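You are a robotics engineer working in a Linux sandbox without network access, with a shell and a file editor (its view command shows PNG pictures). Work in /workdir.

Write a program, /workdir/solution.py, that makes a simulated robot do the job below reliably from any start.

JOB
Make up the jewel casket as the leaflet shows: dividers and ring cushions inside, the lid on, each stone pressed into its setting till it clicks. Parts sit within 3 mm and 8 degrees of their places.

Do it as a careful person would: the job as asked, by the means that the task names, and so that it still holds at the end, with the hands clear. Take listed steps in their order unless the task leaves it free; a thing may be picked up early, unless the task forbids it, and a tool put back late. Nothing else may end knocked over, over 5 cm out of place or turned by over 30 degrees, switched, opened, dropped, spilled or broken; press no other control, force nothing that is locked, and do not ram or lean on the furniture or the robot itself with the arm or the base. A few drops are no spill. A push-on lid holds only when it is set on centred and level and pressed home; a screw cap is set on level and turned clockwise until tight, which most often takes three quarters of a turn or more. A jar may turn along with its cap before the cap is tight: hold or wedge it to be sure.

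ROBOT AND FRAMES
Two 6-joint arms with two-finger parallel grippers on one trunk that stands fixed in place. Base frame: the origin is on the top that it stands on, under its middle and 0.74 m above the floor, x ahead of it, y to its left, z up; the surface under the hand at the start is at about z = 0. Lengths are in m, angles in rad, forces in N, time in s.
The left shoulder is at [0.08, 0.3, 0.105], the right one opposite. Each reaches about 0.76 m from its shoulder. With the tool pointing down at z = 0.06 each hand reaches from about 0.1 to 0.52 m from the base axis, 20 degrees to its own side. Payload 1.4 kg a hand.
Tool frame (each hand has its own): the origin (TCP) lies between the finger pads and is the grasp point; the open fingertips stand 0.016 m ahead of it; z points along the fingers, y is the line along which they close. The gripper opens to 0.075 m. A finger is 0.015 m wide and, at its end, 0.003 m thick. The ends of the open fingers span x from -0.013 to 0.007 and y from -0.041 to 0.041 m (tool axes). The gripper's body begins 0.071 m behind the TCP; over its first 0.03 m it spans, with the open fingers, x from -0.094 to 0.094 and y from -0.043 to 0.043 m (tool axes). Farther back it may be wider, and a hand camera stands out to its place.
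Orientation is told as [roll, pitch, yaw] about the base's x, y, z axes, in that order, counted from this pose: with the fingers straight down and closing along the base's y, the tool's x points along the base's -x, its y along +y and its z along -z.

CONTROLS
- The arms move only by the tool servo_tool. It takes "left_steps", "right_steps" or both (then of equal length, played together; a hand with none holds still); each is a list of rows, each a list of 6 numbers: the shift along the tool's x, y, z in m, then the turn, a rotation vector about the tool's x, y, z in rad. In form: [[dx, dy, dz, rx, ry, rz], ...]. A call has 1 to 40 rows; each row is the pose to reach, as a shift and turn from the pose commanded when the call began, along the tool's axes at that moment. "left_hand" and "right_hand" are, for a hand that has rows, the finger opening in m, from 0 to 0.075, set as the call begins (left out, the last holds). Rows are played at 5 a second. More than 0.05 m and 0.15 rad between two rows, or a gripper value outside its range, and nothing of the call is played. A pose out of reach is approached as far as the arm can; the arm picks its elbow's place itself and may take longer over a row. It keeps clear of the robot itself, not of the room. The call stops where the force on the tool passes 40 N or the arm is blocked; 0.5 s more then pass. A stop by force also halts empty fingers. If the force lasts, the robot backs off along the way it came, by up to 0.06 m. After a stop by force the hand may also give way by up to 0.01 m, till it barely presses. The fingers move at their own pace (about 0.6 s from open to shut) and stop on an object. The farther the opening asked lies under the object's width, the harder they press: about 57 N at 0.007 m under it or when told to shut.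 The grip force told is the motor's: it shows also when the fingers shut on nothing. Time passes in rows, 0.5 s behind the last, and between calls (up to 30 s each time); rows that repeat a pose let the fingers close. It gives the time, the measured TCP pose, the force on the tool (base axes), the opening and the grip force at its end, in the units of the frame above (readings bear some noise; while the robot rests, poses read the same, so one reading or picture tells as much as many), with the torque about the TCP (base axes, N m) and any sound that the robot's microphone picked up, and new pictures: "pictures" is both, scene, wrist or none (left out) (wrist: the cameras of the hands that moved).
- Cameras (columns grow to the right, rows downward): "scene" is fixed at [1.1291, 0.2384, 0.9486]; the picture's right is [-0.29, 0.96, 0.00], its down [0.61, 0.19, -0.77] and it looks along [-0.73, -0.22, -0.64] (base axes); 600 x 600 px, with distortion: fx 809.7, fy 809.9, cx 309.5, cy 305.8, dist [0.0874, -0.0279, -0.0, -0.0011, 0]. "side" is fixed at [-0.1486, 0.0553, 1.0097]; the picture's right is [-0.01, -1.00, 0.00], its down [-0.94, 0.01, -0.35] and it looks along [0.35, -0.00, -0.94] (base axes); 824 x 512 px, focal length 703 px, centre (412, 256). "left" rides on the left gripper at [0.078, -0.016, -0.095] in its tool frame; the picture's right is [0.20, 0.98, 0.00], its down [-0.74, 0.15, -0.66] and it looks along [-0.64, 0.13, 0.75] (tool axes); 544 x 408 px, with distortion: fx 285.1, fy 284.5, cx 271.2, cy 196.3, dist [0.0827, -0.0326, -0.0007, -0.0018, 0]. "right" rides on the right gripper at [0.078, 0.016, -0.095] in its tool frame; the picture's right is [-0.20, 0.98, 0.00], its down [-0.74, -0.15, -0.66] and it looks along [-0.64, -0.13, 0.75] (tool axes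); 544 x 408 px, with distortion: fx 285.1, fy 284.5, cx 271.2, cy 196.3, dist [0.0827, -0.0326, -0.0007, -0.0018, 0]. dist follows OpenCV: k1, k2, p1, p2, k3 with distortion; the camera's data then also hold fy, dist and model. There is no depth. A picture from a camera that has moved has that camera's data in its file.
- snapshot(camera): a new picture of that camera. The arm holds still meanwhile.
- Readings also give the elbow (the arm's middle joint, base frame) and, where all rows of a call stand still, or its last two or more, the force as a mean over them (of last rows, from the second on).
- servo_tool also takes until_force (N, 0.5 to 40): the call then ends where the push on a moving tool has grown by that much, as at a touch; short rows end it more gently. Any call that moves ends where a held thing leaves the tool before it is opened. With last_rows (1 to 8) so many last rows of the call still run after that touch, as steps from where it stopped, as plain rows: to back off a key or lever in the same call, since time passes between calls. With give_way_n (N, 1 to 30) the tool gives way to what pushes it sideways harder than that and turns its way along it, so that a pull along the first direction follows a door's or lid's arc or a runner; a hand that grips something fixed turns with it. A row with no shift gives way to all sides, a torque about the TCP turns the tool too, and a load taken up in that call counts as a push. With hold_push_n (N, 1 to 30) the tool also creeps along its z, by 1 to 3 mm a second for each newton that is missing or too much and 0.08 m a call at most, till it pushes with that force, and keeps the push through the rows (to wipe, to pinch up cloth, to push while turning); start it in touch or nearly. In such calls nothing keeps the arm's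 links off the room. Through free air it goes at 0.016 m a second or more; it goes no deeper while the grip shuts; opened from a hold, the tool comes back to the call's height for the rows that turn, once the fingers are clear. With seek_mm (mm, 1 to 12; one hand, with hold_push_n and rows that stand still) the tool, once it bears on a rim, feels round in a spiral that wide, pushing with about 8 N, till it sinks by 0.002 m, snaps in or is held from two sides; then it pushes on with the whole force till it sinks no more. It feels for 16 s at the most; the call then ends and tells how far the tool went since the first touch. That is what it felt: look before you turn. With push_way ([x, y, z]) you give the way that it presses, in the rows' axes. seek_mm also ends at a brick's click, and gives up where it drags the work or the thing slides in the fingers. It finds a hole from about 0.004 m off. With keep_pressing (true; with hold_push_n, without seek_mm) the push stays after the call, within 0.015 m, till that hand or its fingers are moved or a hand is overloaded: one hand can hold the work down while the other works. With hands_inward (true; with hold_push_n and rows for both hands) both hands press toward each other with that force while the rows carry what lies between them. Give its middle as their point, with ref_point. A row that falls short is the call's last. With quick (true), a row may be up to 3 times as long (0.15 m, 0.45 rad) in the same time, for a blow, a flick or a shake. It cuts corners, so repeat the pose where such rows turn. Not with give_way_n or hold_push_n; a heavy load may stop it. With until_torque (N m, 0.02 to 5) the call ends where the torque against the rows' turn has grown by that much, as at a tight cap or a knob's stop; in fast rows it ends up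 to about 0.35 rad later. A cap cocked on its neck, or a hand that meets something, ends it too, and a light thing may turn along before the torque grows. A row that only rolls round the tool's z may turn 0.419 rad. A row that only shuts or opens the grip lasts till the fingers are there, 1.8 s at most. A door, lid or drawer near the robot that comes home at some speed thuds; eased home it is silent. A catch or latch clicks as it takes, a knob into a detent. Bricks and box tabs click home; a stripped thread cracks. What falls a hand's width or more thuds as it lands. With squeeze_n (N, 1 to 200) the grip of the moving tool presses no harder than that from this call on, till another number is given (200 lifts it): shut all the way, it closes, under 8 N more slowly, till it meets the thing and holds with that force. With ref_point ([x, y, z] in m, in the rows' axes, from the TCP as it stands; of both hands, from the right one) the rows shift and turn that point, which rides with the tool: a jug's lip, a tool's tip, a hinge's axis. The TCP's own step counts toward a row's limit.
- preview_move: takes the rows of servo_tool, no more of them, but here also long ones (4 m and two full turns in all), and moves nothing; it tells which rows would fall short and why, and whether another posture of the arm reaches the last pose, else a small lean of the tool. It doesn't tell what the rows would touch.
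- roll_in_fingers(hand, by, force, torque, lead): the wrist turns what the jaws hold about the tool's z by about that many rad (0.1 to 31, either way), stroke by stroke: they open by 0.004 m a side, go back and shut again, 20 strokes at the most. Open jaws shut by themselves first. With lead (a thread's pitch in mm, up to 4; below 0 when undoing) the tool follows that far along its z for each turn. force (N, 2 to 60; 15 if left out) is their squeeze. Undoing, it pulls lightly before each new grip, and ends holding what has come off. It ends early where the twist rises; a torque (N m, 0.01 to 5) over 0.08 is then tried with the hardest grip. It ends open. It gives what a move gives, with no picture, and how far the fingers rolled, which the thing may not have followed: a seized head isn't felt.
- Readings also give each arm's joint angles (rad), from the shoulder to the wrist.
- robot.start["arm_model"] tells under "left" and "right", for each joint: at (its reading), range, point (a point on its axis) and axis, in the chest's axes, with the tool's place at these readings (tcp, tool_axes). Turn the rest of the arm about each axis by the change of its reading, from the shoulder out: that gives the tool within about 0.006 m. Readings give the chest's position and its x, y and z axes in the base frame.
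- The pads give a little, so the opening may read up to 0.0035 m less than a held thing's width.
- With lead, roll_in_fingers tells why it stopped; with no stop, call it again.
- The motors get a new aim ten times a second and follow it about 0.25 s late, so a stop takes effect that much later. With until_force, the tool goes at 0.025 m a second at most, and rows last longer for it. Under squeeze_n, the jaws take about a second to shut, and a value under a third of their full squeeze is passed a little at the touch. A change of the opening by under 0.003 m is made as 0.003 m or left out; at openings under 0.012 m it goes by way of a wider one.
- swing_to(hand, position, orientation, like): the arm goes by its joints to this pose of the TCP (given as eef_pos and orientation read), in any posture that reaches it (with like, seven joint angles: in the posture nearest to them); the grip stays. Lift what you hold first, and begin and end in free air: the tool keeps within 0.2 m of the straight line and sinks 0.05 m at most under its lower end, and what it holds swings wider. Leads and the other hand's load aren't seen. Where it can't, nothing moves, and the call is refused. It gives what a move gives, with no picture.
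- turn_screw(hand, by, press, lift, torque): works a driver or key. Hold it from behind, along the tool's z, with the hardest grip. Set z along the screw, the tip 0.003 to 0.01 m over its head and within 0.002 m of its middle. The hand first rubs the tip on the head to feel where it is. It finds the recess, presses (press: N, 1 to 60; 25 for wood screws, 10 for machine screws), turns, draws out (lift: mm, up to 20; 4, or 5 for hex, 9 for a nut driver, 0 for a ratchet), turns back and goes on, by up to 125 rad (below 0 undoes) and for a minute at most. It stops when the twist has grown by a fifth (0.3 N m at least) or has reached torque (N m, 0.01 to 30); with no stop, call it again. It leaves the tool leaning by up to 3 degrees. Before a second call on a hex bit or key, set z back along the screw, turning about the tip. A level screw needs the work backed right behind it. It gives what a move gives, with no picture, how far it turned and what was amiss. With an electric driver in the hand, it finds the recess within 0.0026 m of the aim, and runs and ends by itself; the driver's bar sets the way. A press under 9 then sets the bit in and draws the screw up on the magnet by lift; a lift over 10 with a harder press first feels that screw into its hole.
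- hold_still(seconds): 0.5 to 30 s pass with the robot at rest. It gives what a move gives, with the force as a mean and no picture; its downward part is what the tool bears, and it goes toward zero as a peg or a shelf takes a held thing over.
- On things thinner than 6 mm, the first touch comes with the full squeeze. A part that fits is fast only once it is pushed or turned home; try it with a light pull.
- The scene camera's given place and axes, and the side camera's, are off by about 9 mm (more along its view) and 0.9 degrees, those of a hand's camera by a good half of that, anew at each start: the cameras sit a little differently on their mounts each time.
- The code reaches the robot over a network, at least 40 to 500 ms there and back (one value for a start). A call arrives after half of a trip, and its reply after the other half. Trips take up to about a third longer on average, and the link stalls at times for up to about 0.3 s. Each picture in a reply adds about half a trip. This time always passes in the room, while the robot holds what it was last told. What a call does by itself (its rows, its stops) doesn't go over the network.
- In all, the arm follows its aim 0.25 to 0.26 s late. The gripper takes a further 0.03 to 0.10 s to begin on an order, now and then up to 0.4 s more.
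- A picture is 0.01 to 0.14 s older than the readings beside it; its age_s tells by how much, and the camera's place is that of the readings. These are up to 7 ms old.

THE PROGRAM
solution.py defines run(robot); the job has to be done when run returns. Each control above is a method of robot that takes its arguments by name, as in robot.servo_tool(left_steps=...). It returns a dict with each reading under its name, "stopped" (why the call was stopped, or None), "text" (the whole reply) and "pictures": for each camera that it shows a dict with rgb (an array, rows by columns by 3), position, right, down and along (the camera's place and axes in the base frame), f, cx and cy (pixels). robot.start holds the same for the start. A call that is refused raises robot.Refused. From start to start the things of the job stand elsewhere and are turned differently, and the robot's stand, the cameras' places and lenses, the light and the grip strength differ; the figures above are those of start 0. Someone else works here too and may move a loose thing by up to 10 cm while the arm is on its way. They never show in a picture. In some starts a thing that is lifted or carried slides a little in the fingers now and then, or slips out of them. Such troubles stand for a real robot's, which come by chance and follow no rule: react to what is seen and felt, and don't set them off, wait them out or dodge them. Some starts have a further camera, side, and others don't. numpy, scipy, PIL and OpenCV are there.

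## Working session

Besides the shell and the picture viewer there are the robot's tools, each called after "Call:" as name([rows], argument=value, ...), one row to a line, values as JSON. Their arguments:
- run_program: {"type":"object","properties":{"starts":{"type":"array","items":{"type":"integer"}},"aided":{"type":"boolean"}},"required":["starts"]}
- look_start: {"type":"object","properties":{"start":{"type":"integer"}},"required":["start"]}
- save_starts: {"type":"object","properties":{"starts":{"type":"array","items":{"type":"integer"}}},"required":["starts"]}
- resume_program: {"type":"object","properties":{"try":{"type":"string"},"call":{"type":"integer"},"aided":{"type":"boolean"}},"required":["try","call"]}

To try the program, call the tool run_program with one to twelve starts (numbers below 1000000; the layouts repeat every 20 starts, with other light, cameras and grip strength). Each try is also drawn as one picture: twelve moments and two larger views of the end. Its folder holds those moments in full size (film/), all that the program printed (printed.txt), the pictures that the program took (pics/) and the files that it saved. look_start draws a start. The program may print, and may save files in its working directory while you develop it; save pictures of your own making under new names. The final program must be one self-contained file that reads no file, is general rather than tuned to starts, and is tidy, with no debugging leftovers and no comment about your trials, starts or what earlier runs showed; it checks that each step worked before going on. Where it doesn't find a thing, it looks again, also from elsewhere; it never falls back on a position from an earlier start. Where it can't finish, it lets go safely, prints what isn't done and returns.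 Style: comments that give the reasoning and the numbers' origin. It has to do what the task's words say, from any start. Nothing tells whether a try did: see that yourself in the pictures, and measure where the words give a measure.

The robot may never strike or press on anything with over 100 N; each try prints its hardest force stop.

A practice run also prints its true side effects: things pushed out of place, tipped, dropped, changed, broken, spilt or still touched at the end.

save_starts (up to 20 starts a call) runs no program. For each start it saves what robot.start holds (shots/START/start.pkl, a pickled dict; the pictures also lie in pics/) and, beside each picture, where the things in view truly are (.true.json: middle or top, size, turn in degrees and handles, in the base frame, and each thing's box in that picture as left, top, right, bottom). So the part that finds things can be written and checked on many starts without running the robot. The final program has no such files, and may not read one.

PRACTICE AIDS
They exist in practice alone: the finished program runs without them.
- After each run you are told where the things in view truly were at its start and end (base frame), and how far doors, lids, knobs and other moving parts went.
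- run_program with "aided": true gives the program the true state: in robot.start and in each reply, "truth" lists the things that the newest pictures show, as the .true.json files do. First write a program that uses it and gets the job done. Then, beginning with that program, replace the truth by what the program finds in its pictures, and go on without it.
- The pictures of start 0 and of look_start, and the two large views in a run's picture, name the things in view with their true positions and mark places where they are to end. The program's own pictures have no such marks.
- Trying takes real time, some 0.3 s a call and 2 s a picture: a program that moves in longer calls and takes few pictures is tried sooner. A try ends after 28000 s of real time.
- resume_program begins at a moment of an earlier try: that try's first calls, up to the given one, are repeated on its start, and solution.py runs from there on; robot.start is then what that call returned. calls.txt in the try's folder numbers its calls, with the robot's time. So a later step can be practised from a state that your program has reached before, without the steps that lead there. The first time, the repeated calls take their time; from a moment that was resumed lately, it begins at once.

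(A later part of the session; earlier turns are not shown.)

```bash
cd /workdir && cat src/50_parts*
```

```text
# ---------------------------------------------------------------- the parts of the kit
# A part's own frame has its origin in the middle of its foot, and x along its length.

BEZEL_TOP, KNOB_TOP = 11.8, 29.8  # mm over the lid's foot

# The tool's pose in the part's frame, the width between the pads, whether the part has to be set
# down and taken anew before it can go in, and how much worse it is than the ideal grip.
Grip = collections.namedtuple('Grip', 'pose width rough fault')


def grip(point, depth, width, azimuth=0, lean=0, roll=0, rough=False, fault=0.0):
    """A grip whose fingertips reach some depth past a point (mm and degrees). Leaning turns the
    hand about the line along which it closes, so the pads still lie flat; rolling does not."""
    turned = (pose(np.multiply(point, MM), UP * azimuth * DEG) @ pose(turn=(0, lean * DEG, 0))
              @ pose(turn=(roll * DEG, 0, 0)))
    return Grip(turned @ tool_pose(UP * (FINGERTIP - depth * MM)), width * MM, rough or roll != 0,
                fault + abs(lean) / 60 + abs(roll) / 30 + 0.3 * rough)


def stone_grips(corners, turns):
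    """Upright, the tips end 5.1 mm over the stone's foot: on its girdle, yet above the setting.
    From the side or from below they only have to get past its middle. Only a grip across the
    flats is exact; the others serve to get a stone out of a tight place or on to its foot."""
    grips = []
    for azimuth in range(0, 360 // turns, 15):
        width = round(np.ptp(apply(flat(0, 0, 0, -azimuth * DEG), corners)[:, 1]) / MM)
        square = azimuth % 90 == 0
        grips += [grip((0, 0, 7), depth, width, azimuth, lean, roll, azimuth != 0,
                       0.1 * (depth < 1.5) + 0.3 * (not square))
                  for lean in range(-180, 180, 6 if square else 18)
                  for depth in ([max(1.9 - abs(lean) / 10, 1)] if abs(lean) < 20 else [1.3, 3.5])
                  for roll in ((0, -12, 12, -22, 22) if square and lean % 18 == 0 else [0])]
    return grips


def cushion_grips():
    """End to end, by the upper half: the fingers then stay above the dividers."""
    return [grip((0, 0, 11), 0, across, azimuth, lean, roll, azimuth == 0)
            for azimuth, across in ((90, 39), (0, 36)) for lean in range(-180, 180, 6)
            for roll in (0, -10, 10, -20, 20, -30, 30)]


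def divider_grips(ideal):
    """Deep, so that the divider does not pivot, and beside its middle, where the other one
    crosses. The ideal place is given along the tool's x, which points toward the camera."""
    return [grip((x, 0, 22), 14, 3, lean=lean, fault=abs(x - ideal) / 60)
            for x in (-22, -12, 12, 22) for lean in range(-24, 25, 6)]


def knob_grips():
    return [grip((0, 0, 22), 4.5, 21, azimuth, lean)
            for azimuth in range(0, 180, 15) for lean in range(-18, 19, 6)]


class Kind:
    """A kind of part. Its seats are (x, y, z, yaw) in mm and degrees, in the frame of the casket or
    of the lid. It looks the same after 1 / turns of a full turn. The last stretch of its way in,
    the lead, has to be straight down. Tilted by one of the rests, it can lie on a level top."""

    def __init__(self, name, corners, seats, turns, grips, lead, rests=(0,), marks=None,
                 squeeze=200):
        self.name, self.corners, self.grips = name, corners, grips
        self.marks, self.squeeze = marks, squeeze
        self.seats = [flat(x * MM, y * MM, z * MM, yaw * DEG) for x, y, z, yaw in seats]
        self.turns = flat(0, 0, 0, np.arange(turns) * 2 * np.pi / turns)
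        self.lead, self.rests = lead * MM, np.array(rests) * DEG
        self.size = corners.max(0)  # half length, half width and height
        self.middle = UP * self.size[2] / 2
        self.radius = np.median(length(corners - self.middle))
        self.round = turns > 4


def divider(name, half, seats, ideal):
    corners = block(-half, half, -1.5, 1.5, 0, 22)
    return Kind(name, corners, seats, 2, divider_grips(ideal), 33, marks=[Solid(corners, 'divider')])


def stone(name, corners, settings, turns, rests=(0, 90, 135), top=BEZEL_TOP):
    """A seated stone's foot lies 2.8 mm under the top of its bezel."""
    return Kind(name, corners, [(x, y, top - 2.8, 0) for x, y in settings], turns,
                stone_grips(corners, turns), 6, rests)


def bezel(shape, middle, top=BEZEL_TOP):
    return Solid(stack((shape + middle, top - 3.3), (shape + middle, top)), 'gold')


CORNER_SETTINGS = list(itertools.product((-50, 50), (-29, 29)))
OVAL_SETTINGS, SQUARE_SETTINGS = [(0, -30), (0, 30)], [(-36, 0), (36, 0)]
BEZELS = ([bezel(oval(8.6, 8.6), middle) for middle in CORNER_SETTINGS]
          + [bezel(oval(12.56, 8.6), middle) for middle in OVAL_SETTINGS]
          + [bezel(cut_square(8.63, 2.4), middle) for middle in SQUARE_SETTINGS]
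          + [bezel(oval(9.5, 9.5), (0, 0), KNOB_TOP)])

LONG_DIVIDER = divider('long divider', 63.5, [(0, 0, 16, 90)], -12)
SHORT_DIVIDER = divider('short divider', 41.5, [(0, -22, 16, 0), (0, 22, 16, 0)], 12)
CUSHION = Kind('cushion', rounded_block(19.2, 17.55, 19.6, 4.1),
               [(-20.5, 0, 16, 90), (20.5, 0, 16, 90)], 2, cushion_grips(), 22, (0, 90, 180),
               squeeze=20)  # narrows the foam by 4 mm, which eases it between the dividers
LID = Kind('lid', np.vstack([block(-68, 68, -46.65, 46.65, 0, 8.5), BEZELS[-1].corners]),
           [(0, 0, 40, 90)], 2, knob_grips(), 10, marks=BEZELS)
TURQUOISE = stone('turquoise', cabochon(6.85, 6.85), CORNER_SETTINGS, 24)
CARNELIAN = stone('carnelian', cabochon(11, 6.9), OVAL_SETTINGS, 2)
LAPIS = stone('lapis', stack((cut_square(7.08, 1.85), 0), (cut_square(7.08, 1.85), 8.8),
                             (cut_square(3.1, 0.8), 14)), SQUARE_SETTINGS, 4, (0, 90, 135, 180))
AMETHYST = stone('amethyst', cabochon(7.95, 7.95), [(0, 0)], 24, top=KNOB_TOP)
DIVIDERS = [LONG_DIVIDER, SHORT_DIVIDER]
STONES = [TURQUOISE, CARNELIAN, LAPIS, AMETHYST]
KIT = DIVIDERS + [CUSHION, LID] + STONES  # in the leaflet's order


def level(place, height=None):
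    return flat(*place[:2, 3], place[2, 3] if height is None else height, yaw_of(place))


def turned_spread(hold, shift, turn):
    """A covariance given along the tool's axes, for a twist about the held part's axes."""
    turning = np.kron(np.eye(2), hold[:3, :3])
    return turning.T @ spread(shift, turn) @ turning


class Part:
    """One part, and where it is believed to be."""

    def __init__(self, kind, place):
        self.kind, self.place = kind, place
        self.hold = None  # its pose in the tool frame, while a hand has it
        self.seat = None  # its number among the kind's seats, once it is fitted
        self.misses = 0  # the views in a row that should have shown it and did not
        self.seen_from = np.inf  # the distance of the view that placed it
        self.tries = 0  # how often it could not be taken

    @property
    def middle(self):
        return apply(self.place, self.kind.middle)

    @property
    def corners(self):
        return apply(self.place, self.kind.corners)

    def obstacles(self):
        """Loose parts count as 2 mm larger, since some have only been seen from afar."""
        a, b, height = self.kind.size / MM + (2 if self.seat is None else 0.5)
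        if self.kind is LID:
            return [box(self.place, a, b, 0, BEZEL_TOP), box(self.place, 11, None, 0, KNOB_TOP)]
        return [box(self.place, a, None if self.kind.round else b, 0, height)]

    def share_in_sight(self, view, obstacles):
        """How much of it a view has to show, if it is still there."""
        points = self.middle + (self.corners - self.middle)[::1 + len(self.kind.corners) // 20] * 0.8
        shown = view.shows(view.project(points), 8) & (length(points - view.eye) < 0.3)
        for obstacle in obstacles:
            if shown.any() and obstacle.top > self.middle[2]:
                shown &= ~obstacle.hides(points, view.eye)
        return shown.mean()


class Panel(Part):
    """The lid or a divider: flat parts, which are found by the edges of their marks."""

    def _fit(self, views, guess, covariance, reaches):
        fit = Fit(views, self.kind.marks, guess, covariance, reaches, slack=0.4 * MM)
        fit.place = pose(fit.shifts[-1]) @ fit.place  # as the last view has it
        return fit

    def _upright_fit(self, views, height, reaches):
        return self._fit(views, level(self.place, height),
                         spread((4 * MM, 4 * MM, 0.3 * MM), np.array([0.2, 0.2, 4]) * DEG), reaches)

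    def locate(self, views, floors, reaches=(8, 5, 3, 2, 2)):
        """Fits its pose to some views, as standing on a floor unless they clearly say otherwise.
        Gives whether it was found."""
        height = min((floor.top for floor in floors), key=lambda top: abs(top - self.place[2, 3]))
        fit = self._upright_fit(views, height, reaches)
        if fit.quality < 0.55:
            free = self._fit(views, self.place, spread(4 * MM, 5 * DEG), reaches)
            fit = free if free.quality > fit.quality + 0.15 else fit
        if len(views) > 1: note('    locate', None, None, kind=self.kind.name, tilt=round(tilt_of(fit.place) / DEG, 1), n=fit.count, share=round(fit.share, 2), q=round(fit.quality, 2))  #D
        if fit.count > 25 and fit.share > 0.45:
            self.place = fit.place
            return True
        return False

    def follow(self, view, floors):
        """Whether a view shows it. Only views about as near as the best so far move it."""
        distance, before = length(self.middle - view.eye), self.place
        if distance > 0.33 or not self.locate([view], floors):
            return False
        if distance > 1.2 * self.seen_from:
            self.place = before
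        self.seen_from = min(self.seen_from, distance)
        return True

    def confirm(self, view, floors):
        """Whether what was spotted in a view is truly such a part."""
        self.seen_from = length(self.middle - view.eye)
        return self.locate([view], floors, (14, 10, 7, 5, 3, 2, 2))

    def in_hand(self, view, tool):
        """Its pose in the tool frame as a view shows it, or None. The pads fix all but the
        slide and the pivot between them; the lid's round knob can also spin and tip."""
        turn = (3, 5, 3) if self.kind is LID else (0.3, 3, 0.15)
        covariance = turned_spread(self.hold, np.array([2, 0.3, 2]) * MM, np.array(turn) * DEG)
        fit = self._fit([view], tool @ self.hold, covariance, (12, 8, 5, 3, 2, 2))
        note('    in hand', None, None, n=fit.count, share=round(fit.share, 2), q=round(fit.quality, 2))  #D
        return inverse(tool) @ fit.place if fit.count > 20 and fit.share > 0.4 else None


class Lump(Part):
    """A stone or a cushion, found by its colour. It may lie any way up."""

    def blob_in(self, view, obstacles=()):
        blobs = [blob for blob in find_blobs(view, self.kind.name)
                 if blob.miss(self.middle) < self.kind.size[0] + 5 * MM]
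        if not blobs:
            return None
        blob = min(blobs, key=lambda blob: blob.miss(self.middle))
        blob.drop_hidden_planes(self.middle, obstacles)
        return blob

    def follow(self, view, floors):
        """Whether a view shows it. Only views about as near as the best so far move it."""
        blob, distance = self.blob_in(view), length(self.middle - view.eye)
        if blob and blob.whole > 0.8 and distance < 1.2 * self.seen_from:
            self.place = pose(blob.at_height(self.middle[2]) - self.middle) @ self.place
            self.seen_from = min(self.seen_from, distance)
        return blob is not None

    confirm = follow

    def _guesses(self, tilts):
        spins = [0] if self.kind.round else np.arange(0, 360 / len(self.kind.turns), 30)
        return [pose(self.middle, UP * azimuth * DEG) @ pose(turn=(0, tilt * DEG, 0))
                @ pose(-self.kind.middle, UP * spin * DEG) for tilt in tilts for spin in spins
                for azimuth in (range(0, 360, 45) if 0 < tilt < 180 else [0])]

    def _bare_foot(self, place, blob):
        """Whether the foot, in this pose, faces the eye and is evenly shaded there, as a flat face
        is. An outline hardly tells the top from the foot."""
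        if unit(place[:3, 3] - blob.eye) @ place[:3, 2] < 0.35:
            return False
        rings = np.vstack([oval(*self.kind.size[:2] * scale, 12) for scale in (0.2, 0.45, 0.7)])
        shades = blob.view.sample(blob.view.project(apply(place, np.c_[rings, np.zeros(36)]))[None])
        return shades.sum(2).std() < 0.08 * shades.sum(2).mean()

    def locate(self, views, floors):
        """Fits its pose to some close views. Gives whether it was found.

        An upright part fits the outlines up to about 15 worse than the best tilted pose, which has
        more freedom; for a part that truly lies tilted, the difference is above 45. So tilted poses
        are charged 12, and up to 30 where the part could not rest so without leaning on something.
        """
        blobs = [self.blob_in(view, floors) for view in views]
        if blobs[-1] is None or blobs[-1].whole < 0.25:
            return False
        blobs = [blob for blob in blobs if blob and blob.whole >= 0.25]
        heights, corners = np.array([floor.top for floor in floors]), self.kind.corners
        upright, costs = fit_blobs(corners, blobs, self._guesses([0]),
                                   spread(5 * MM, (0.002, 0.002, 0.5)), heights)
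        tilted, more = fit_blobs(corners, blobs, self._guesses([35, 90, 135, 180]),
                                 spread(5 * MM, 0.4), heights)
        unrest = np.abs(tilt_of(tilted)[:, None] - self.kind.rests).min(1)
        more += 12 + np.minimum((unrest / (6 * DEG)) ** 2, 18)
        more += [sum(-15 * self._bare_foot(place, blob) for blob in blobs)
                 + 20 * (self.kind is CUSHION and tilt_of(place) > 60 * DEG) for place in tilted]
        place = np.concatenate([upright, tilted])[np.r_[costs, more].argmin()]
        note('    locate', None, None, kind=self.kind.name, planes=[len(b.normals) for b in blobs], up=round(costs.min()), tilted=round(more.min()), tilt=round(tilt_of(place) / DEG))  #D
        if min(costs.min(), more.min()) > 3 * sum(len(blob.normals) for blob in blobs) + 20:
            return False
        if self.kind.round and tilt_of(place) > 5 * DEG:  # lets its y, where the pads go, lie level
            place = place @ flat(0, 0, 0, np.arctan2(place[2, 1], place[2, 0]))
        self.place = place
        return True

    def in_hand(self, view, tool):
        """Its pose in the tool frame as a view shows it, or None."""
        blob = self.blob_in(view)
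        if blob is None or len(blob.normals) < 5:
            return None
        turn = (12, 8, 6) if self.kind is CUSHION else (1, 3, 1)
        covariance = turned_spread(self.hold, np.array([1.5, 0.2, 1]) * MM, np.array(turn) * DEG)
        places, costs = fit_blobs(self.kind.corners, [blob], [tool @ self.hold], covariance)
        note('    in hand', None, None, planes=len(blob.normals), cost=round(costs[0]))  #D
        return inverse(tool) @ places[0]


# ---------------------------------------------------------------- spotting parts in a view

def spot_lumps(view, kind, floors):
    """A part for each patch that has the kind's colour, and its size if it rests on a floor."""
    for blob in find_blobs(view, kind.name):
        if blob.whole < 0.6 or blob.ray[2] > -0.3:
            continue
        found = []
        for floor in floors:
            middle = blob.at_height(floor.top + kind.middle[2])
            radius = blob.radius * length(middle - view.eye)
            if (floor.distance(middle - kind.middle) < kind.size[1]
                    and all(other.distance(middle) > 0 and not other.hides(middle, view.eye)
                            for other in floors)):
                found.append((abs(np.log(radius / kind.radius)), middle))
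        error, middle = min(found, key=lambda entry: entry[0], default=(np.inf, None))
        if error < 0.3 and length(middle - view.eye) < 0.4:
            yield Lump(kind, pose(middle - kind.middle))


def spot_dividers(view):
    """A part for each long, narrow piece of wood on the mat."""
    step = 1.5 * MM
    colours, valid, points = view.plan(MAT_TOP + 11 * MM, (0, 0), MAT_HALF + 0.02, step)
    behind = view.eye + (points - view.eye) * (view.eye[2] - MAT_TOP) / (view.eye[2] - points[..., 2:])
    wood = (valid & (redness(colours) > 0.15) & (blueness(colours) < -0.15)
            & (np.abs(behind[..., :2]) < MAT_HALF - 3 * MM).all(-1)
            & ~FRAME_BOX.hides(behind, view.eye, 3 * MM) & ~CASKET_BOX.hides(behind, view.eye, 3 * MM))
    count, labels = cv2.connectedComponents(wood.astype(np.uint8))
    cut_off = labels[cv2.dilate((~valid).astype(np.uint8), np.ones((3, 3))) > 0]
    for label in np.setdiff1d(np.flatnonzero(np.bincount(labels.ravel()) > 80), np.r_[0, cut_off]):
        cells = points[labels == label]
        axis = np.linalg.eigh(np.cov(cells.T))[1][:, -1]
        along, across = (cells - cells.mean(0)) @ axis, (cells - cells.mean(0)) @ np.cross(UP, axis)
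        # Seen aslant, a divider's height adds to its length.
        ray = cells.mean(0) - view.eye
        half = (np.ptp(along) - abs(ray @ axis / ray[2]) * 18 * MM) / 2
        middle = cells.mean(0) + axis * (along.max() + along.min()) / 2
        for kind in DIVIDERS:
            if abs(half - kind.size[0]) < 8 * MM and across.std() < 15 * MM:
                yield Panel(kind, flat(*middle[:2], MAT_TOP, np.arctan2(axis[1], axis[0])))


def spot_lid(view):
    """A part for the place where gold lies most like the lid's bezels."""
    step = 2.5 * MM
    colours, valid, points = view.plan(MAT_TOP + 7 * MM, view.eye, (0.3, 0.3), step)
    gold = np.clip((-blueness(colours) - 0.2 - np.abs(redness(colours) - 0.1)) / 0.2, 0, 1)

    def pattern(yaw):
        x, y = turned_grid(0.085, step, yaw)
        rings = np.any([np.hypot(x / MM - u, y / MM - v) < 9
                        for u, v in CORNER_SETTINGS + OVAL_SETTINGS + SQUARE_SETTINGS], 0)
        plate = (np.abs(x) < 62 * MM) & (np.abs(y) < 41 * MM) & (np.hypot(x, y) > 20 * MM) & ~rings
        return (rings / rings.sum() - plate / plate.sum()).astype(np.float32)

    score, cell, yaw = best_pattern_match(gold, valid, pattern, np.arange(0, 180, 5) * DEG)
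    if score > 0.15:
        yield Panel(LID, flat(*points[cell][:2], MAT_TOP - 4 * MM, yaw))
```

```bash
cd /workdir && cat src/60_bench* src/70_planner*
```

```text
# ---------------------------------------------------------------- the bench

class Bench:
    """What is known of the bench and the things on it, and the looking that keeps it known."""

    def __init__(self, robot):
        self.arms = [Arm(robot, 'right'), Arm(robot, 'left')]
        self.casket = np.eye(4)  # it has about 1 mm of play in its frame
        self.lid = None  # the part, once it is on the casket
        self.leaflet = None
        self.parts = []
        self.clips = []

    def loose(self, kind):
        return [part for part in self.parts if part.kind is kind and part.seat is None]

    def free_seats(self, kind):
        taken = [part.seat for part in self.parts if part.kind is kind]
        return [seat for seat in range(len(kind.seats)) if seat not in taken]

    def seat_pose(self, kind, seat):
        return (self.lid.place if kind in STONES else self.casket) @ kind.seats[seat]

    def missing(self, kind):
        return len(self.loose(kind)) < len(self.free_seats(kind))

    # ------------------------------------------------------------ what is in the way

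    def furniture(self):
        """The tall things. Until the leaflet is located, it counts as wide and near."""
        things = [box(self.arms[0].calibration.base, radius, None, 0, top)  # the robot's mast
                  for radius, top in ((50, 45), (40, 95), (22, 1000))]
        for arm in self.arms:
            things += [box(pose(arm.foot), 40, None, 0, 60), box(pose(arm.foot), 55, None, 60, 160)]
        place, half = (flat(0.135, 0), 300) if self.leaflet is None else (self.leaflet, 215)
        easel = place @ pose(turn=(0, LEAFLET_LEAN, 0)) @ pose((0.1, 0, 0))
        workbench = flat(0, 0.78)  # stands on the table, 0.27 m beyond the end of the mat
        return things + [box(easel, 102, half, -100, LEAFLET_LENGTH / MM),
                         box(workbench, 600, 200, 0, 165)]

    def floors(self):
        """The level tops that a part may rest on."""
        inside = (box(self.lid.place, 68, 46.65, -28, 8.5) if self.lid
                  else box(self.casket, 42, 64, 12, 16))
        return [TABLE_BOX, MAT_BOX, FRAME_BOX, inside]

    def walls(self):
        return [box(self.casket @ flat(side * x * MM, side * y * MM), a, b, 12, 46)
                for side in (-1, 1) for x, y, a, b in ((44.5, 0, 2.5, 69), (0, 66.5, 47, 2.5))]

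    def obstacles(self, but=None):
        """All that stands still, but for one part."""
        parts = [part for part in self.parts if part is not but and part.hold is None]
        return (self.furniture() + self.floors() + self.walls() + self.clips
                + [obstacle for part in parts for obstacle in part.obstacles()])

    # ------------------------------------------------------------ moving the arms about

    def park(self, arm):
        """Brings an arm out to its own side, clear of the other one and of the workbench."""
        outward = 1 if arm.side == 'left' else -1
        aside = np.clip(0.5 - abs(arm.foot[1]), 0, 0.1) if arm.placed else 0.05
        place = tool_pose(arm.foot + (0.15, outward * aside, 0.16), outward * aside * 6)
        if length(arm.tool[:3, 3] - place[:3, 3]) > 0.03:
            arm.swing(arm.posture(place), self.furniture() if self.leaflet is not None else [])

    def make_way(self, arm):
        for other in self.arms:
            if other is not arm:
                self.park(other)

    def go(self, arm, target, **options):
        self.make_way(arm)
        arm.travel(target, self.furniture(), **options)

    # ------------------------------------------------------------ looking

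    def look(self, arm):
        """Takes a picture and learns all that it can tell."""
        view = arm.picture()
        clear = view
        if arm.load is not None:
            arm.load.place = arm.tool @ arm.load.hold
            clear = view.without([arm.load.corners], 8)
        self._track(arm, clear)
        view.camera = clear.camera
        if arm.load is not None:
            arm.load.place = arm.tool @ arm.load.hold
        self._follow_casket(clear)
        self._follow_parts(clear)
        return view

    def _track(self, arm, view):
        """Corrects the arm's calibration by the outlines of the mat and the frame."""
        untouched = all(part.seat is None and part.hold is None for part in self.parts)
        marks = [MAT, FRAME] + ([OPENING] + RIBS if untouched else [])
        doubt = arm.calibration.doubt(arm.angles)
        ahead = carry_twist(pose(-apply(arm.tool, (0, 0, 0.05))))[:3]
        pixels = np.sqrt(np.linalg.eigvalsh(ahead @ doubt @ ahead.T).max()) * view.focal[0] / 0.2
        reaches = [reach for reach in (20, 14, 10) if reach < 5 * pixels] + [6, 4, 3, 2, 2]
        fit = Fit([view], marks, np.eye(4), doubt, reaches, hidden_on_bench)
        before = arm.tool  #D
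        if fit.count > 30 and fit.share > 0.3:
            arm.calibration.correct(arm.angles, fit)
            view.camera = arm.tool @ arm.mount
        note('    track', arm, before, n=fit.count, share=round(fit.share, 2))  #D

    def _follow_casket(self, view):
        """Fits the casket, or the lid on it, to this very view. What is left of the calibration's
        error then shifts hand and target alike."""
        covariance = spread((MM, MM, 0.4 * MM), np.array([0.15, 0.15, 0.6]) * DEG)
        fitted = [part for part in self.parts if part.seat is not None]
        if length(view.eye) > 0.3:
            return
        if self.lid:
            stones = [part.corners for part in fitted if part.kind in STONES]
            guess = level(self.lid.place, LID.seats[0][2, 3])
            fit = Fit([view.without(stones, 2)], BEZELS, guess, covariance, (5, 3, 2, 2))
        else:
            fit = Fit([view], [OPENING] + RIBS, level(self.casket, 0), covariance, (5, 3, 2, 2),
                      hidden_on_bench)
        note('    casket', None, None, lid=bool(self.lid), n=fit.count, share=round(fit.share, 2), at=to_twist(fit.place) * np.r_[[1e3] * 3, [1 / DEG] * 3])  #D
        if fit.count < 40 or fit.share < 0.35:
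            return
        if self.lid:
            self.lid.place = fit.place
        else:
            self.casket = fit.place
        for part in fitted:
            if part is not self.lid and (part.kind in STONES) == bool(self.lid):
                part.place = self.seat_pose(part.kind, part.seat)

    def _follow_parts(self, view):
        """Keeps the list of loose parts true, since someone may move them."""
        floors, screens = self.floors(), self.walls() + self.furniture()
        for part in [part for part in self.parts if part.seat is None and part.hold is None]:
            if part.follow(view, floors):
                part.misses = 0
            elif part.share_in_sight(view, self.obstacles(part)) > 0.8:
                part.misses += 2 if length(part.middle - view.eye) < 0.22 else 1
                if part.misses >= 2:
                    note('    lost', None, None, kind=part.kind.name, at=part.middle * 1e3)  #D
                    self.parts.remove(part)
        spotted = [part for kind in [CUSHION] + STONES if self.free_seats(kind)
                   for part in spot_lumps(view, kind, floors)]
        if any(self.missing(kind) for kind in DIVIDERS):
            spotted += spot_dividers(view)
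        if self.missing(LID):
            spotted += spot_lid(view)
        for part in spotted:
            hidden = any(screen.hides(part.middle, view.eye, 3 * MM) for screen in screens)
            if not hidden and not self._known(part, view) and part.confirm(view, floors):
                note('    new', None, None, kind=part.kind.name, at=part.middle * 1e3)  #D
                self._add(part)

    def _known(self, part, view):
        """Whether what was spotted is a known part, or a mere reflection in a known stone."""
        ray = unit(part.middle - view.eye)
        return any(length(np.cross(other.middle - view.eye, ray))
                   < min(other.kind.radius, 0.02) + 5 * MM * (other.kind is part.kind)
                   for other in self.parts if other.kind is part.kind or other.kind in STONES)

    def _add(self, part):
        self.parts.append(part)
        if part.kind in DIVIDERS:  # it stands in two clips, which stay behind
            self.clips += [box(part.place @ flat(end * (part.kind.size[0] - 10 * MM), 0), 7, 8.5, 0, 8)
                           for end in (-1, 1)]

    # ------------------------------------------------------------ searching

    def _place(self, arm, view):
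        """If a view shows the whole casket, the arm works in the bench frame from then on.
        Gives whether it does, and else where a part of the casket was glimpsed."""
        place, share = spot_casket(view, (0.3, 0))
        fit = Fit([view], [OPENING, FRAME], place, spread(0.01, 0.08), (14, 10, 7, 5, 3),
                  hidden_on_bench)
        if share > 0.6 and fit.share > 0.5:
            middle = apply(fit.place, UP * 0.03)
            arm.calibration.base = inverse(flat(*middle[:2], 0, yaw_of(fit.place)))
            arm.placed = True
            view.camera = arm.tool @ arm.mount
            self._track(arm, view)
            arm.balance_colours(view)
        return arm.placed, [place[:3, 3]] if share > 0.15 else []

    def _find_casket(self, arm):
        """Looks for the casket, at first in the base frame."""
        # Both arms have to reach it, so it stands near the middle line, about 0.3 m ahead.
        guesses = ([apply(inverse(other.calibration.base), (0, 0, 0))
                    for other in self.arms if other.placed]
                   + [np.array([0.29, y, 0]) for y in (-0.07, 0.08, -0.22, 0.22)])
        for _ in range(9):
            angles = arm.aim_at(guesses.pop(0), 0.17) if guesses else None
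            if angles is None:
                continue
            arm.swing(angles, [], gap=WIDE_OPEN)
            view = arm.picture()
            placed, hints = self._place(arm, view)
            if placed:
                return view
            guesses = hints + guesses
        raise Trouble(f'the {arm.side} camera did not find the casket')

    def _viewpoints(self, interest):
        """Moves one hand at a time to where it shows the most of what is still unseen, and yields
        its arm. The interest is a function that gives a weight for each place on the table."""
        cells = np.array(list(itertools.product(np.arange(-0.28, 0.29, 0.02),
                                                np.arange(-0.54, 0.55, 0.02), [MAT_TOP])))
        furniture = self.furniture()
        weights = interest(cells) * np.all([thing.distance(cells) > 0 for thing in furniture], 0)
        options = []
        for arm in self.arms:
            view, hand = arm.blank_view(), arm.hand()
            for x, y, roll in itertools.product((-0.2, -0.13, -0.06, 0.02, 0.1),
                                                np.arange(-0.4, 0.41, 0.1), (-1.3, 0, 1.3)):
                aim = np.array([x, y, 0])
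                angles = arm.aim_at(aim, 0.16, roll) if 0.1 < length(aim - arm.foot) < 0.46 else None
                if angles is None or clearance(arm.calibration.tool(angles), hand, furniture) < 0.02:
                    continue
                view.camera = arm.calibration.tool(angles) @ arm.mount
                around = view.project(cells) + np.array([(0, 0), (12, 0), (-12, 0), (0, 12)])[:, None]
                seen = view.shows(around, 14).all(0) & (length(cells - view.eye) < 0.34)
                for screen in [CASKET_BOX] + furniture:
                    seen &= ~screen.hides(cells, view.eye, 8 * MM)
                options.append((arm, angles, seen))
        arm = None
        while options:
            gains = [weights[seen].sum() * (1.5 if other is arm else 1) for other, _, seen in options]
            arm, angles, seen = options.pop(int(np.argmax(gains)))
            weights = np.where(seen, weights * 0.1, weights)
            self.make_way(arm)
            arm.swing(angles, furniture, gap=WIDE_OPEN)
            yield arm

    def survey(self):
        """Locates the casket, the leaflet and, as far as possible, every part."""
        views = []
        for arm in self.arms:
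            views.append(self._find_casket(arm))
            self.park(arm)
        stops = self._viewpoints(lambda cells: 0.05 + (np.abs(cells[:, :2]) < (0.2, 0.4)).all(1))
        for arm in itertools.islice(stops, 8):
            views.append(arm.picture())
            self._track(arm, views[-1])
        self.leaflet = spot_leaflet(views)
        for view in views:
            self._follow_parts(view)
        for _ in range(10):
            if any(self.missing(kind) for kind in KIT):
                self.look(next(stops))

    def search(self, kind, near):
        """Looks for a part that is not where it was, from there outward."""
        stops = self._viewpoints(lambda cells: 1 / (0.1 + length(cells - near)) ** 3)
        for _ in range(20):
            if self.loose(kind):
                return
            self.look(next(stops))
        if not self.loose(kind):
            raise Trouble(f'no {kind.name} is to be seen')


# ---------------------------------------------------------------- choosing grips and places

MOST_LEAN = 43 * DEG  # beyond it, the gripper's body reaches as low as the fingertips
SPARES = (16 * MM, 7 * MM)  # how much wider than a part the fingers open: if there is room, if not
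RELEASE = 6 * MM  # how much wider they open to let go
HOVER = 30 * MM  # the height over a part or a seat from which the hand takes its aim
CUSHION_DROP = 13 * MM  # a cushion is let go this high over its seat, with the fingers clear

Pick = collections.namedtuple('Pick', 'score arm tool width gap direct lean')
Put = collections.namedtuple('Put', 'tool seat turn')


def lean_in(hold):
    """The angle between the fingers and the upright of the part that they hold."""
    return np.arccos(np.clip(-hold[..., 2, 2], -1, 1))


class Planner:
    """Chooses the arm, the grip and the place. A part that one grip cannot bring home, because it
    lies on its side or out of one arm's reach, is set down on the mat on its way."""

    def __init__(self, bench):
        self.bench = bench

    @staticmethod
    def rate(arm, tools, gap, lead, obstacles):
        """Rates tool poses up to 1, by the room that the joints and the hand have left, and
        as -inf where they have too little, there or a lead higher up."""
        scores = np.full(len(tools), -np.inf)
        index = np.flatnonzero(tools[:, 2, 2] < -np.cos(MOST_LEAN))
        if len(index):
            margins = np.minimum(arm.margins(tools[index]), arm.margins(raised(tools[index], lead)))
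            index, margins = index[margins > LIMIT_MARGIN], margins[margins > LIMIT_MARGIN]
        if len(index):
            hand = arm.hand(gap)
            tips = apply(tools[index], (0, 0, FINGERTIP))[:, 2].min()
            # Heights are known best, so the fingertips may come closer to what lies below them.
            below = clearance(tools[index], hand, [o for o in obstacles if o.top < tips], 2 * MM)
            beside = clearance(tools[index], hand, [o for o in obstacles if o.top >= tips], 8 * MM)
            quality = np.min([margins / 0.15, beside / (8 * MM), np.minimum(below / (2 * MM) + 0.2, 1)], 0)
            scores[index] = np.where(np.minimum(below, beside) > 0.8 * MM, quality, -np.inf)
        return scores

    def _rate_puts(self, arm, part, holds, widths):
        """Tool poses and their scores for each hold, free seat and turn of the part."""
        kind, bench = part.kind, self.bench
        seats = bench.free_seats(kind)
        goals = np.array([bench.seat_pose(kind, seat) for seat in seats])[:, None] @ kind.turns
        tools = raised(goals, CUSHION_DROP * (kind is CUSHION)) @ inverse(holds)[:, None, None]
        scores = self.rate(arm, tools.reshape(-1, 4, 4), max(widths) + RELEASE, kind.lead,
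                           bench.obstacles(part)).reshape(tools.shape[:3])
        # The lid's pinch is weak against twisting, and the others' against a push from aside.
        scores[lean_in(holds) > 25 * DEG] = -np.inf
        return tools, scores, seats

    def put(self, arm, part):
        """The best way to a seat with the part held as it is, or None."""
        if abs(part.hold[1, 2]) > np.sin(6 * DEG):
            return None
        tools, scores, seats = self._rate_puts(arm, part, part.hold[None], [arm.gap + MM])
        seat, turn = np.unravel_index(scores.argmax(), scores.shape[1:])
        if not np.isfinite(scores.max()):
            return None
        return Put(tools[0, seat, turn], seats[seat], part.kind.turns[turn])

    def prospects(self, part):
        """For each arm and grip, the score of the best way to a seat."""
        grips = part.kind.grips
        fine = [k for k, grip_ in enumerate(grips) if not grip_.rough and lean_in(grip_.pose) < 25 * DEG]
        holds = inverse(np.array([grips[k].pose for k in fine]))
        prospects = {arm: np.full(len(grips), -np.inf) for arm in self.bench.arms}
        for arm in self.bench.arms:
            scores = self._rate_puts(arm, part, holds, [grips[k].width for k in fine])[1]
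            prospects[arm][fine] = scores.max((1, 2))
        return prospects

    def pick(self, part, prospects, place=None, shunned=()):
        """The best way to take a part where it lies or would lie, or None. Ways like the shunned
        picks, which have failed, come last."""
        kind, obstacles = part.kind, self.bench.obstacles(part)
        place = part.place if place is None else place
        poses, widths, _, faults = (np.array(column) for column in zip(*kind.grips))
        picks = []
        for arm, spare, width in itertools.product(self.bench.arms, SPARES, set(widths)):
            if length(place[:3, 3] - arm.foot) > 0.62:
                continue
            own = np.tile(np.flatnonzero(widths == width), len(kind.turns))
            tools = place @ np.repeat(kind.turns, (widths == width).sum(), 0) @ poses[own]
            scores = self.rate(arm, tools, width + spare, 12 * MM, obstacles)
            direct = np.isfinite(prospects[arm][own])
            scores = np.where(direct, np.minimum(scores, prospects[arm][own]) + 3, scores)
            scores -= faults[own] + 0.3 * (spare < SPARES[0])
            scores -= 0.12 * np.minimum(angle_between(arm.tool, tools), 1)  # saves turning about
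            for failed in shunned:
                scores -= (failed.arm is arm) * (angle_between(failed.tool, tools) < 20 * DEG)
            k = scores.argmax()
            picks.append(Pick(scores[k], arm, tools[k], width, width + spare, direct[k],
                              lean_in(poses[own[k]])))
        best = max(picks, key=lambda pick: pick.score, default=None)
        return best if best and np.isfinite(best.score) else None

    def _free_spots(self, part, arms):
        """Places on the mat with room for a part, those that both arms reach easily first."""
        spots = np.array(list(itertools.product(np.arange(-0.1, 0.101, 0.02),
                                                np.arange(-0.28, 0.281, 0.02), [MAT_TOP + 5 * MM])))
        reach = length(part.kind.size[:2])
        room = np.min([obstacle.distance(spots) for obstacle in self.bench.obstacles(part)
                       if obstacle.top > MAT_TOP + MM], 0) - reach
        inside = (MAT_HALF - np.abs(spots[:, :2])).min(1) - reach
        strain = np.max([np.abs(length(spots - arm.foot) - 0.28) for arm in arms], 0)
        order = np.argsort(strain - 2 * np.minimum(room, 0.04))
        return [spots[k] * (1, 1, 0) for k in order if room[k] > 8 * MM and inside[k] > 0]

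    def stop(self, arm, part):
        """The tool pose at which to set the held part down so that its next grip is a better one.

        Let go with up to 32 degrees of tilt, a stone or cushion falls on its foot (it tips over at
        about 45). If the hand cannot lean far enough for that, the part is laid on its side.
        """
        kind, prospects = part.kind, self.prospects(part)
        finishers = [other for other in self.bench.arms if np.isfinite(prospects[other]).any()]
        pitches = np.arange(-42, 43, 3) * DEG
        tilts = tilt_of(np.array([tool_pose((0, 0, 0), 0, pitch) for pitch in pitches]) @ part.hold)
        costs = np.where(tilts < (32 if len(kind.rests) > 1 else 6) * DEG, tilts,
                         1 + np.abs(tilts - 90 * DEG) if len(kind.rests) > 1 else np.inf)
        turned = np.array([[tool_pose((0, 0, 0), yaw, pitch) for pitch in pitches]
                           for yaw in np.arange(0, 360, 20) * DEG]).reshape(-1, 4, 4)
        costs, held = np.tile(costs, len(turned) // len(pitches)), turned @ part.hold
        shifts = -apply(held, kind.middle)
        shifts[:, 2] = MAT_TOP - apply(held, kind.corners)[..., 2].min(1)
        helper = arm if arm in finishers or not finishers else finishers[0]
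        options, obstacles = [], self.bench.obstacles(part)
        for spot in self._free_spots(part, [arm, helper])[:40:2]:
            tools = pose(spot + shifts) @ turned
            scores = self.rate(arm, tools, arm.gap + RELEASE + MM, 8 * MM, obstacles) / 6 - costs
            for k in np.argsort(-scores)[:12:3]:
                if not np.isfinite(scores[k]):
                    break
                lying = tools[k] @ part.hold
                upright = costs[k] < 1
                rest = flat(*spot[:2], MAT_TOP, yaw_of(lying)) if upright else lying
                pick = self.pick(part, prospects, rest)
                if pick:
                    good = pick.direct if upright else pick.lean < 66 * DEG
                    options.append((scores[k] + good + 0.2 * min(pick.score - 3 * pick.direct, 0.5), tools[k]))
                    if good and upright and pick.score > 3.3 and scores[k] + costs.min() > -0.25:
                        return tools[k]
            if len(options) >= 24:
                break
        return max(options, key=lambda option: option[0])[1] if options else None

    def side_view(self, arm, part, eyes):
        """A tool pose from which the camera sees a part close, aslant, and from another side than
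        the given eyes do. Outlines from two sides tell how the part lies."""
        obstacles, others = self.bench.obstacles(), self.bench.obstacles(part)
        tools = np.array([pose(part.middle, UP * yaw) @ tool_pose((-back, 0, height), 0, pitch)
                          for yaw in np.arange(0, 360, 20) * DEG for back in (0, 0.035)
                          for height in (0.06, 0.085) for pitch in np.array([-20, 0, 20]) * DEG])
        scores = self.rate(arm, tools, WIDE_OPEN, 0, obstacles)
        scores[clearance(tools, arm.hand(), obstacles) < 0.012] = -np.inf
        view = arm.blank_view()
        for k in np.flatnonzero(np.isfinite(scores)):
            view.camera = tools[k] @ arm.mount
            sight = view.eye - part.middle
            apart = min([length(unit(sight) - unit(eye - part.middle)) for eye in eyes] + [0.85])
            scores[k] = (scores[k] / 2 + apart - abs(unit(sight)[2] - 0.68) - 3 * length(sight)
                         + 2 * part.share_in_sight(view, others))
        if not np.isfinite(scores.max()):
            raise Trouble(f'no camera gets near the {part.kind.name}')
        return tools[scores.argmax()]
```

```bash
cd /workdir && cat src/80_job*; cat dev/trace.py; cat dev/full.py; cat dev/tr.sh
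```

```text
# ---------------------------------------------------------------- the job

ATTEMPTS = 7  # for each part
ALL_ROUND = [np.r_[way, 0] for radius in (1.2, 2.5) for way in oval(radius, radius, 8)[[0, 4, 2, 6, 1, 5, 3, 7]] * MM]


class Job:
    """Fits the parts one by one. Each is taken, brought to its seat, put in and checked."""

    def __init__(self, robot):
        self.bench = Bench(robot)
        self.planner = Planner(self.bench)
        self.last = None  # the part that was last worked on
        self.shunned = []

    def make_up(self):
        self.bench.survey()
        for kind in KIT:
            while self.bench.free_seats(kind):
                self._fit_one(kind)

    def _fit_one(self, kind):
        self.shunned, failures, stops = [], 0, 0
        while failures < ATTEMPTS and stops < ATTEMPTS:
            try:
                arm, part, direct = self._take(kind)
                put = self.planner.put(arm, part) if direct else None
                if put is None:
                    stops += 1
                    self._set_down(arm, part)
                else:
                    self._put_in(arm, part, put)
                    print(f'{kind.name}: fitted')
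                    return
            except Trouble as trouble:
                print(f'{kind.name}: {trouble}')
                failures += 1
                self.free_hands()
        raise Trouble(f'the {kind.name} could not be fitted')

    # ------------------------------------------------------------ taking a part

    def _next_part(self, kind):
        near = np.zeros(3) if self.last is None else self.last.middle
        if not self.bench.loose(kind):
            self.bench.search(kind, near)
        return min(self.bench.loose(kind), key=lambda part: part.tries + length(part.middle - near))

    def _take(self, kind):
        """Looks at a part from the side and then from over the grip, until the grip that is best
        for what the views show is the one that the hand is over. Then takes it."""
        bench, views = self.bench, []
        part = self.last = self._next_part(kind)
        note('take', None, None, kind=kind.name, at=part.middle * 1e3)  #D
        prospects = self.planner.prospects(part)
        arm = min(bench.arms, key=lambda arm: length(arm.foot - part.middle))
        for _ in range(7):
            pick = self.planner.pick(part, prospects, shunned=self.shunned)
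            eyes = [view.eye for view in views]
            if pick:
                arm, over = pick.arm, raised(pick.tool, HOVER)
                note('  pick', arm, over, score=round(pick.score, 2), lean=round(pick.lean / DEG), gap=pick.gap * 1e3, part=part)  #D
                if (len(views) > 1 and length(over[:3, 3] - arm.tool[:3, 3]) < 12 * MM
                        and angle_between(over, arm.tool) < 25 * DEG and abs(arm.gap - pick.gap) < 2.5 * MM):
                    self.shunned.append(pick)
                    return arm, part, self._grasp(pick, part) and pick.direct
                eyes.append(apply(over, arm.mount[:3, 3]))
            if pick and views:
                bench.go(arm, over, gap=pick.gap)
            else:
                bench.go(arm, self.planner.side_view(arm, part, eyes), gap=WIDE_OPEN)
            views.append(bench.look(arm))
            if part not in bench.parts:
                raise Trouble('it is no longer where it was')
            if not part.locate(views[-3:], bench.floors()):
                views = views[-1:] if part.locate(views[-1:], bench.floors()) else []
        part.tries += 1
        raise Trouble('no sure grip was found')

    def _grasp(self, pick, part):
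        """Closes the fingers on a part and lifts it. Gives whether it lies flat between them."""
        arm = pick.arm
        for height in (11, 7, 7, 7):  # the arm may overshoot, and can only go down exactly
            arm.move(raised(pick.tool, height * MM), stride=0.01)
            if arm.lower(pick.tool) > 1.5 * MM:
                raise Trouble('the fingers came down on something')
            miss = inverse(arm.tool)[:3, :3] @ (pick.tool - arm.tool)[:3, 3]
            if part.kind not in STONES or (np.abs(miss) < np.array([1.5, 3, 1]) * MM).all():
                break
        # Closing centres the part between the pads; along them, it stays where it lay.
        offset = to_twist(inverse(arm.tool) @ pick.tool) * (1, 0, 1, 0, 1, 0)
        arm.set_gap(0, squeeze_n=part.kind.squeeze)
        note('  closed', arm, pick.tool, gap=round(arm.gap * 1e3, 1), width=pick.width * 1e3)  #D
        if arm.gap < 0.4 * pick.width:
            raise Trouble('the fingers closed on nothing')
        arm.load, part.hold = part, from_twist(offset) @ inverse(pick.tool) @ part.place
        arm.move(raised(arm.tool, 20 * MM), stride=0.006)
        return arm.gap < pick.width + 0.5 * MM

    def _check_hold(self, arm, part):
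        """Looks, and compares the part in the fingers with how it was taken."""
        view = self.bench.look(arm)
        seen = part.in_hand(view, arm.tool)
        note('  hold', None, None, part=part, slid=None if seen is None else np.r_[(apply(seen, part.kind.middle) - apply(part.hold, part.kind.middle)) * 1e3, to_twist(seen @ inverse(part.hold))[3:] / DEG])  #D
        if seen is not None and part.kind in (LID, CUSHION):
            part.hold = seen

    def _let_go(self, arm):
        """Opens the fingers a little, and rises."""
        arm.ease()
        part, arm.load = arm.load, None
        part.place, part.hold, part.seen_from = arm.tool @ part.hold, None, np.inf
        arm.set_gap(max(arm.gap + RELEASE + 4 * MM * (part.kind is CUSHION), 0.013), squeeze_n=200)
        arm.move(raised(arm.tool, HOVER), stride=0.008)

    def _set_down(self, arm, part):
        """Sets a part on a free place of the mat, to be taken anew."""
        tool = self.planner.stop(arm, part)
        if tool is None:
            raise Trouble('there is no place to set it down')
        note('set down', arm, tool, tilt=round(tilt_of(tool @ part.hold) / DEG))  #D
        self.bench.go(arm, raised(tool, HOVER))
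        self._check_hold(arm, part)
        tool = raised(tool, MAT_TOP - apply(tool @ part.hold, part.kind.corners)[:, 2].min())
        arm.move(raised(tool, 8 * MM), stride=0.01)
        arm.lower(raised(tool, -MM))
        self._let_go(arm)
        if tilt_of(part.place) < 40 * DEG:
            part.place = level(part.place, MAT_TOP)
        self.shunned = []
        self.bench.look(arm)

    def free_hands(self):
        """After trouble: gets rid of what is held without dropping it, and rises."""
        for arm in self.bench.arms:
            arm.ease()
            part = arm.load
            if part is not None and arm.gap < MM:
                arm.load, part.hold = None, None
                self.bench.parts.remove(part)
            elif part is not None:
                arm.rise()
                self._set_down(arm, part)
            if arm.gap < 0.013:
                arm.set_gap(0.013)
            arm.rise()

    # ------------------------------------------------------------ putting a part in

    def _put_in(self, arm, part, put):
        kind, bench = part.kind, self.bench

        def tool_at(height, along=0.0, pitch=0.0):
            """The tool's pose with the part this far from its seat, by the newest view."""
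            return (bench.seat_pose(kind, put.seat) @ put.turn
                    @ pose((along, 0, height), (0, pitch, 0)) @ inverse(part.hold))

        note('put', arm, put.tool, seat=put.seat)  #D
        start = kind.lead + CUSHION_DROP * (kind is CUSHION)
        bench.go(arm, tool_at(start + 0.025))
        self._check_hold(arm, part)
        arm.move(tool_at(start + 9 * MM), stride=0.008)
        self._check_hold(arm, part)
        if kind in DIVIDERS:
            self._slot_divider(arm, part, tool_at)
        elif kind is CUSHION:
            if arm.lower(tool_at(CUSHION_DROP), ALL_ROUND) > 3 * MM:
                raise Trouble('it does not go in between the dividers')
        elif kind is LID:
            if arm.lower(tool_at(0), ALL_ROUND) > 2 * MM:
                raise Trouble('it does not go into the rim')
            for force in (6, 12, 12, 6):
                arm.creep(tool_at(0), force)
        else:
            self._snap_stone(arm, tool_at(0))
        note('  in', arm, tool_at(0))  #D
        self._let_go(arm)
        self._confirm(arm, part, put)

    def _slot_divider(self, arm, part, tool_at):
        """The divider is only 1 mm shorter than the casket, and the rim has no chamfer. So one end
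        dips in first and is pushed to its wall; then the other end is sure to clear the rim.
        Further down, the ends find their slots between the ribs, again one after the other.
        Heights are counted from the seat: the rim is 30 mm over it, and the ribs 21.7 mm."""
        dip = 2.5 * MM / part.kind.size[0]
        end = max((1, -1), key=lambda end: arm.margins(tool_at(33 * MM, 0, end * dip)))
        across = tool_at(0)[:3, 1]
        feel = [across * shift * MM for shift in (1.2, -1.2, 2.4, -2.4)]
        if arm.lower(tool_at(29 * MM, -2.5 * MM * end, end * dip)) > 1.5 * MM:
            raise Trouble('it does not clear the rim')
        for along in (0, 2, 3.5, 3.5):
            arm.creep(tool_at(29 * MM, along * MM * end, end * dip))
            note('      wall', arm, tool_at(29 * MM, 0, end * dip))  #D
        if arm.lower(tool_at(25.5 * MM, 2 * MM * end, end * dip / 3)) > 1.5 * MM:
            raise Trouble('it does not clear the rim')
        # With that end at its wall, the divider is half a millimetre off the middle.
        shift = (inverse(tool_at(0) @ part.hold) @ arm.tool @ part.hold)[0, 3] - 0.5 * MM * end
        part.hold = part.hold @ pose((-shift, 0, 0))
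        arm.ease()
        self.bench.look(arm)
        for height, pitch, push in ((20.5, end * dip * 0.8, 1), (16, 0, 1), (0, 0, 3)):
            if arm.lower(tool_at(height * MM, 0, pitch), feel, push) > 2 * MM:
                raise Trouble('it does not go into its slots')

    def _snap_stone(self, arm, seated):
        """Lowers a stone into the mouth of its setting, 1.8 mm over the seat, and presses harder and
        harder until it clicks. The robot stops at 40 N."""
        arm.heard = ''
        arm.lower(raised(seated, 1.5 * MM))
        for aside in [np.zeros(3)] + ALL_ROUND[:8]:
            for force in (3, 8, 13, 18, 23, 28, 33):
                arm.creep(pose(aside) @ seated, force, RUBBING_LAG if force < 5 else MOST_LAG)
                note('      press', arm, seated, force=force, heard=arm.heard)  #D
                if 'snap' in arm.heard:
                    return
        raise Trouble('it does not click')

    def _confirm(self, arm, part, put):
        """Counts a part as fitted once touch or sight shows it in its seat."""
        kind, bench = part.kind, self.bench
        seat = bench.seat_pose(kind, put.seat) @ put.turn
        if kind in DIVIDERS or kind is CUSHION:
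            part.place = seat
            excess = self._press_top(arm, part)
            note('  top', None, None, excess=round(excess * 1e3, 1))  #D
            if abs(excess) > 2.2 * MM:
                raise Trouble(f'its top is {excess / MM:.0f} mm off')
        elif kind is LID:
            view = bench.look(arm)
            if not part.locate([view], [box(seat, 1, 1, -1, 0)]):
                raise Trouble('it is not to be seen on the casket')
            note('  lid', None, None, off=to_twist(inverse(seat) @ part.place) * np.r_[[1e3] * 3, [1 / DEG] * 3])  #D
            if length(part.place[:3, 3] - seat[:3, 3]) > 2.5 * MM or angle_between(part.place, seat) > 2 * DEG:
                raise Trouble('it does not sit in the rim')
            bench.lid, seat = part, part.place
        part.seat, part.place = put.seat, seat
        if kind is not LID:
            view = bench.look(arm)
            note('  done', None, None, part=part)  #D
            if kind in STONES and part.blob_in(view) is None:
                part.seat = None
                raise Trouble('it is not to be seen in its setting')

    def _press_top(self, arm, part):
        """Presses a part home with the fingertips. Gives how much higher than due its top is."""
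        arm.set_gap(0.016 if part.kind is CUSHION else 0)
        top = part.place[2, 3] + part.kind.size[2]
        tool = arm.tool
        tool = raised(tool, top - apply(tool, arm.hand(arm.gap))[:, 2].min())
        arm.move(raised(tool, 9 * MM), stride=0.01)
        arm.lower(raised(tool, -4 * MM), push=3)
        excess = arm.tool[2, 3] - tool[2, 3]
        arm.ease()
        arm.move(raised(arm.tool, HOVER), stride=0.01)
        return excess

    def undone(self):
        return [f'{len(self.bench.free_seats(kind))} x {kind.name}'
                for kind in KIT if self.bench.free_seats(kind)]


def run(robot):
    job = Job(robot)
    try:
        job.make_up()
    except (Trouble, robot.Refused) as trouble:
        print(f'Stopped, because {trouble}. Not fitted: {", ".join(job.undone())}.')
    try:
        job.free_hands()
        for arm in job.bench.arms:
            job.bench.park(arm)
    except (Trouble, robot.Refused) as trouble:
        print(f'The hands could not withdraw fully, because {trouble}.')


import pickle, traceback, time
np.set_printoptions(suppress=True,linewidth=250,precision=1,floatmode='fixed')
class Logged:
    def __init__(s,r): s.r=r; s.start=r.start; s.Refused=r.Refused; s.log=[('start',{},r.start,'')]; s.tag=''; s.truth=r.start.get('truth'); s.origin=None
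    def __getattr__(s,n):
        def f(**k):
            o=getattr(s.r,n)(**k); s.log.append((n,k,o,s.tag))
            if o.get('pictures') and 'truth' in o: s.truth=o['truth']
            if o.get('stopped') or o.get('heard'): note('!!',None,None,stopped=o.get('stopped'),heard=o.get('heard'))
            return o
        return f
def note(tag,arm,target,**k):
    s='%4d %s'%(len(LOG.log)-1,tag)
    if arm is not None:
        t=arm.tool; s+=' %s d%s r%s'%(arm.side[0],(t[:3,3]-target[:3,3])*1e3,to_twist(t@inverse(target))[3:]/DEG)
        if tag.startswith('      '): s+=' F%s'%np.array(arm.reply[arm.side+'_ft_force'])
        else: s+=' at%s'%np.round(t[:3,3]*1e3).astype(int)
    p=k.pop('part',None)
    if p is not None:
        s+=' est%s y%.0f t%.0f'%(p.middle*1e3,yaw_of(p.place)/DEG,tilt_of(p.place)/DEG)
        T=[t for t in LOG.truth or [] if p.kind.name in t['name']]
        if T and LOG.origin is not None:
            t=min(T,key=lambda t:length(t['centre']-LOG.origin-p.middle)); s+=' true%s y%.0f t%.0f'%(np.round((t['centre']-LOG.origin)*1e3).astype(int),t['yaw'],t['tilt'])
    TRACE.write(s+''.join(' %s=%s'%i for i in k.items())+'\n'); TRACE.flush()
_print=print
def print(*a):
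    note('** '+' '.join(map(str,a)),None,None)
    if 'fitted' not in str(a[0]) or 'Stopped' in str(a[0]): _print(len(LOG.log)-1,*a)
_look=Bench.look
def _logged_look(s,arm):
    v=_look(s,arm); VIEWS[len(LOG.log)-1]=dict(side=arm.side,camera=v.camera,tool=arm.tool,gap=arm.gap,gain=arm.gain,parts=[(p.kind.name,p.place,p.hold,p.seat) for p in s.parts],casket=s.casket); return v
Bench.look=_logged_look
_run=run
def run(robot):
    global LOG,TRACE,VIEWS
    LOG=Logged(robot); t=time.process_time(); TRACE=open('trace.txt','w'); VIEWS={}
    L=[u for u in robot.start.get('truth') or [] if 'long' in u['name']]
    if L: LOG.origin=np.array(L[0]['centre'])+[.085,-.2,-.023]
    try: experiment(LOG)
    except Exception: _print(traceback.format_exc()[-1200:])
    _print('calls',len(LOG.log),'pics',sum(len(l[2].get('pictures') or ()) for l in LOG.log),'cpu %.0f'%(time.process_time()-t))
    import cv2
    for l in LOG.log:
        for h,p in (l[2].get('pictures') or {}).items(): p.pop('rgb',None) if h in('scene','side') else p.update(rgb=cv2.imencode('.png',p['rgb'])[1])
    pickle.dump((LOG.log,VIEWS,LOG.origin),open('log.pkl','wb'))
experiment=_run
#!/bin/bash
# tr.sh RUN [from to] [level]: level 0 = steps only, 1 = + looks, 2 = everything
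f=/workdir/runs/$1/trace.txt; a=${2:-0}; b=${3:-99999}; l=${4:-0}
awk -v a=$a -v b=$b -v l=$l '{n=$1+0; if(n<a||n>b) next; s=substr($0,6); match(s,/^ */); d=RLENGTH; if(l==0&&d>=4) next; if(l==1&&(d>=6||s~/track|casket lid/)) next; print}' $f | sed 's/  */ /g; s/\[ /[/g; s/ aside=\[0.0 0.0 0.0\]//; s/stopped=None //' | cut -c1-190
```

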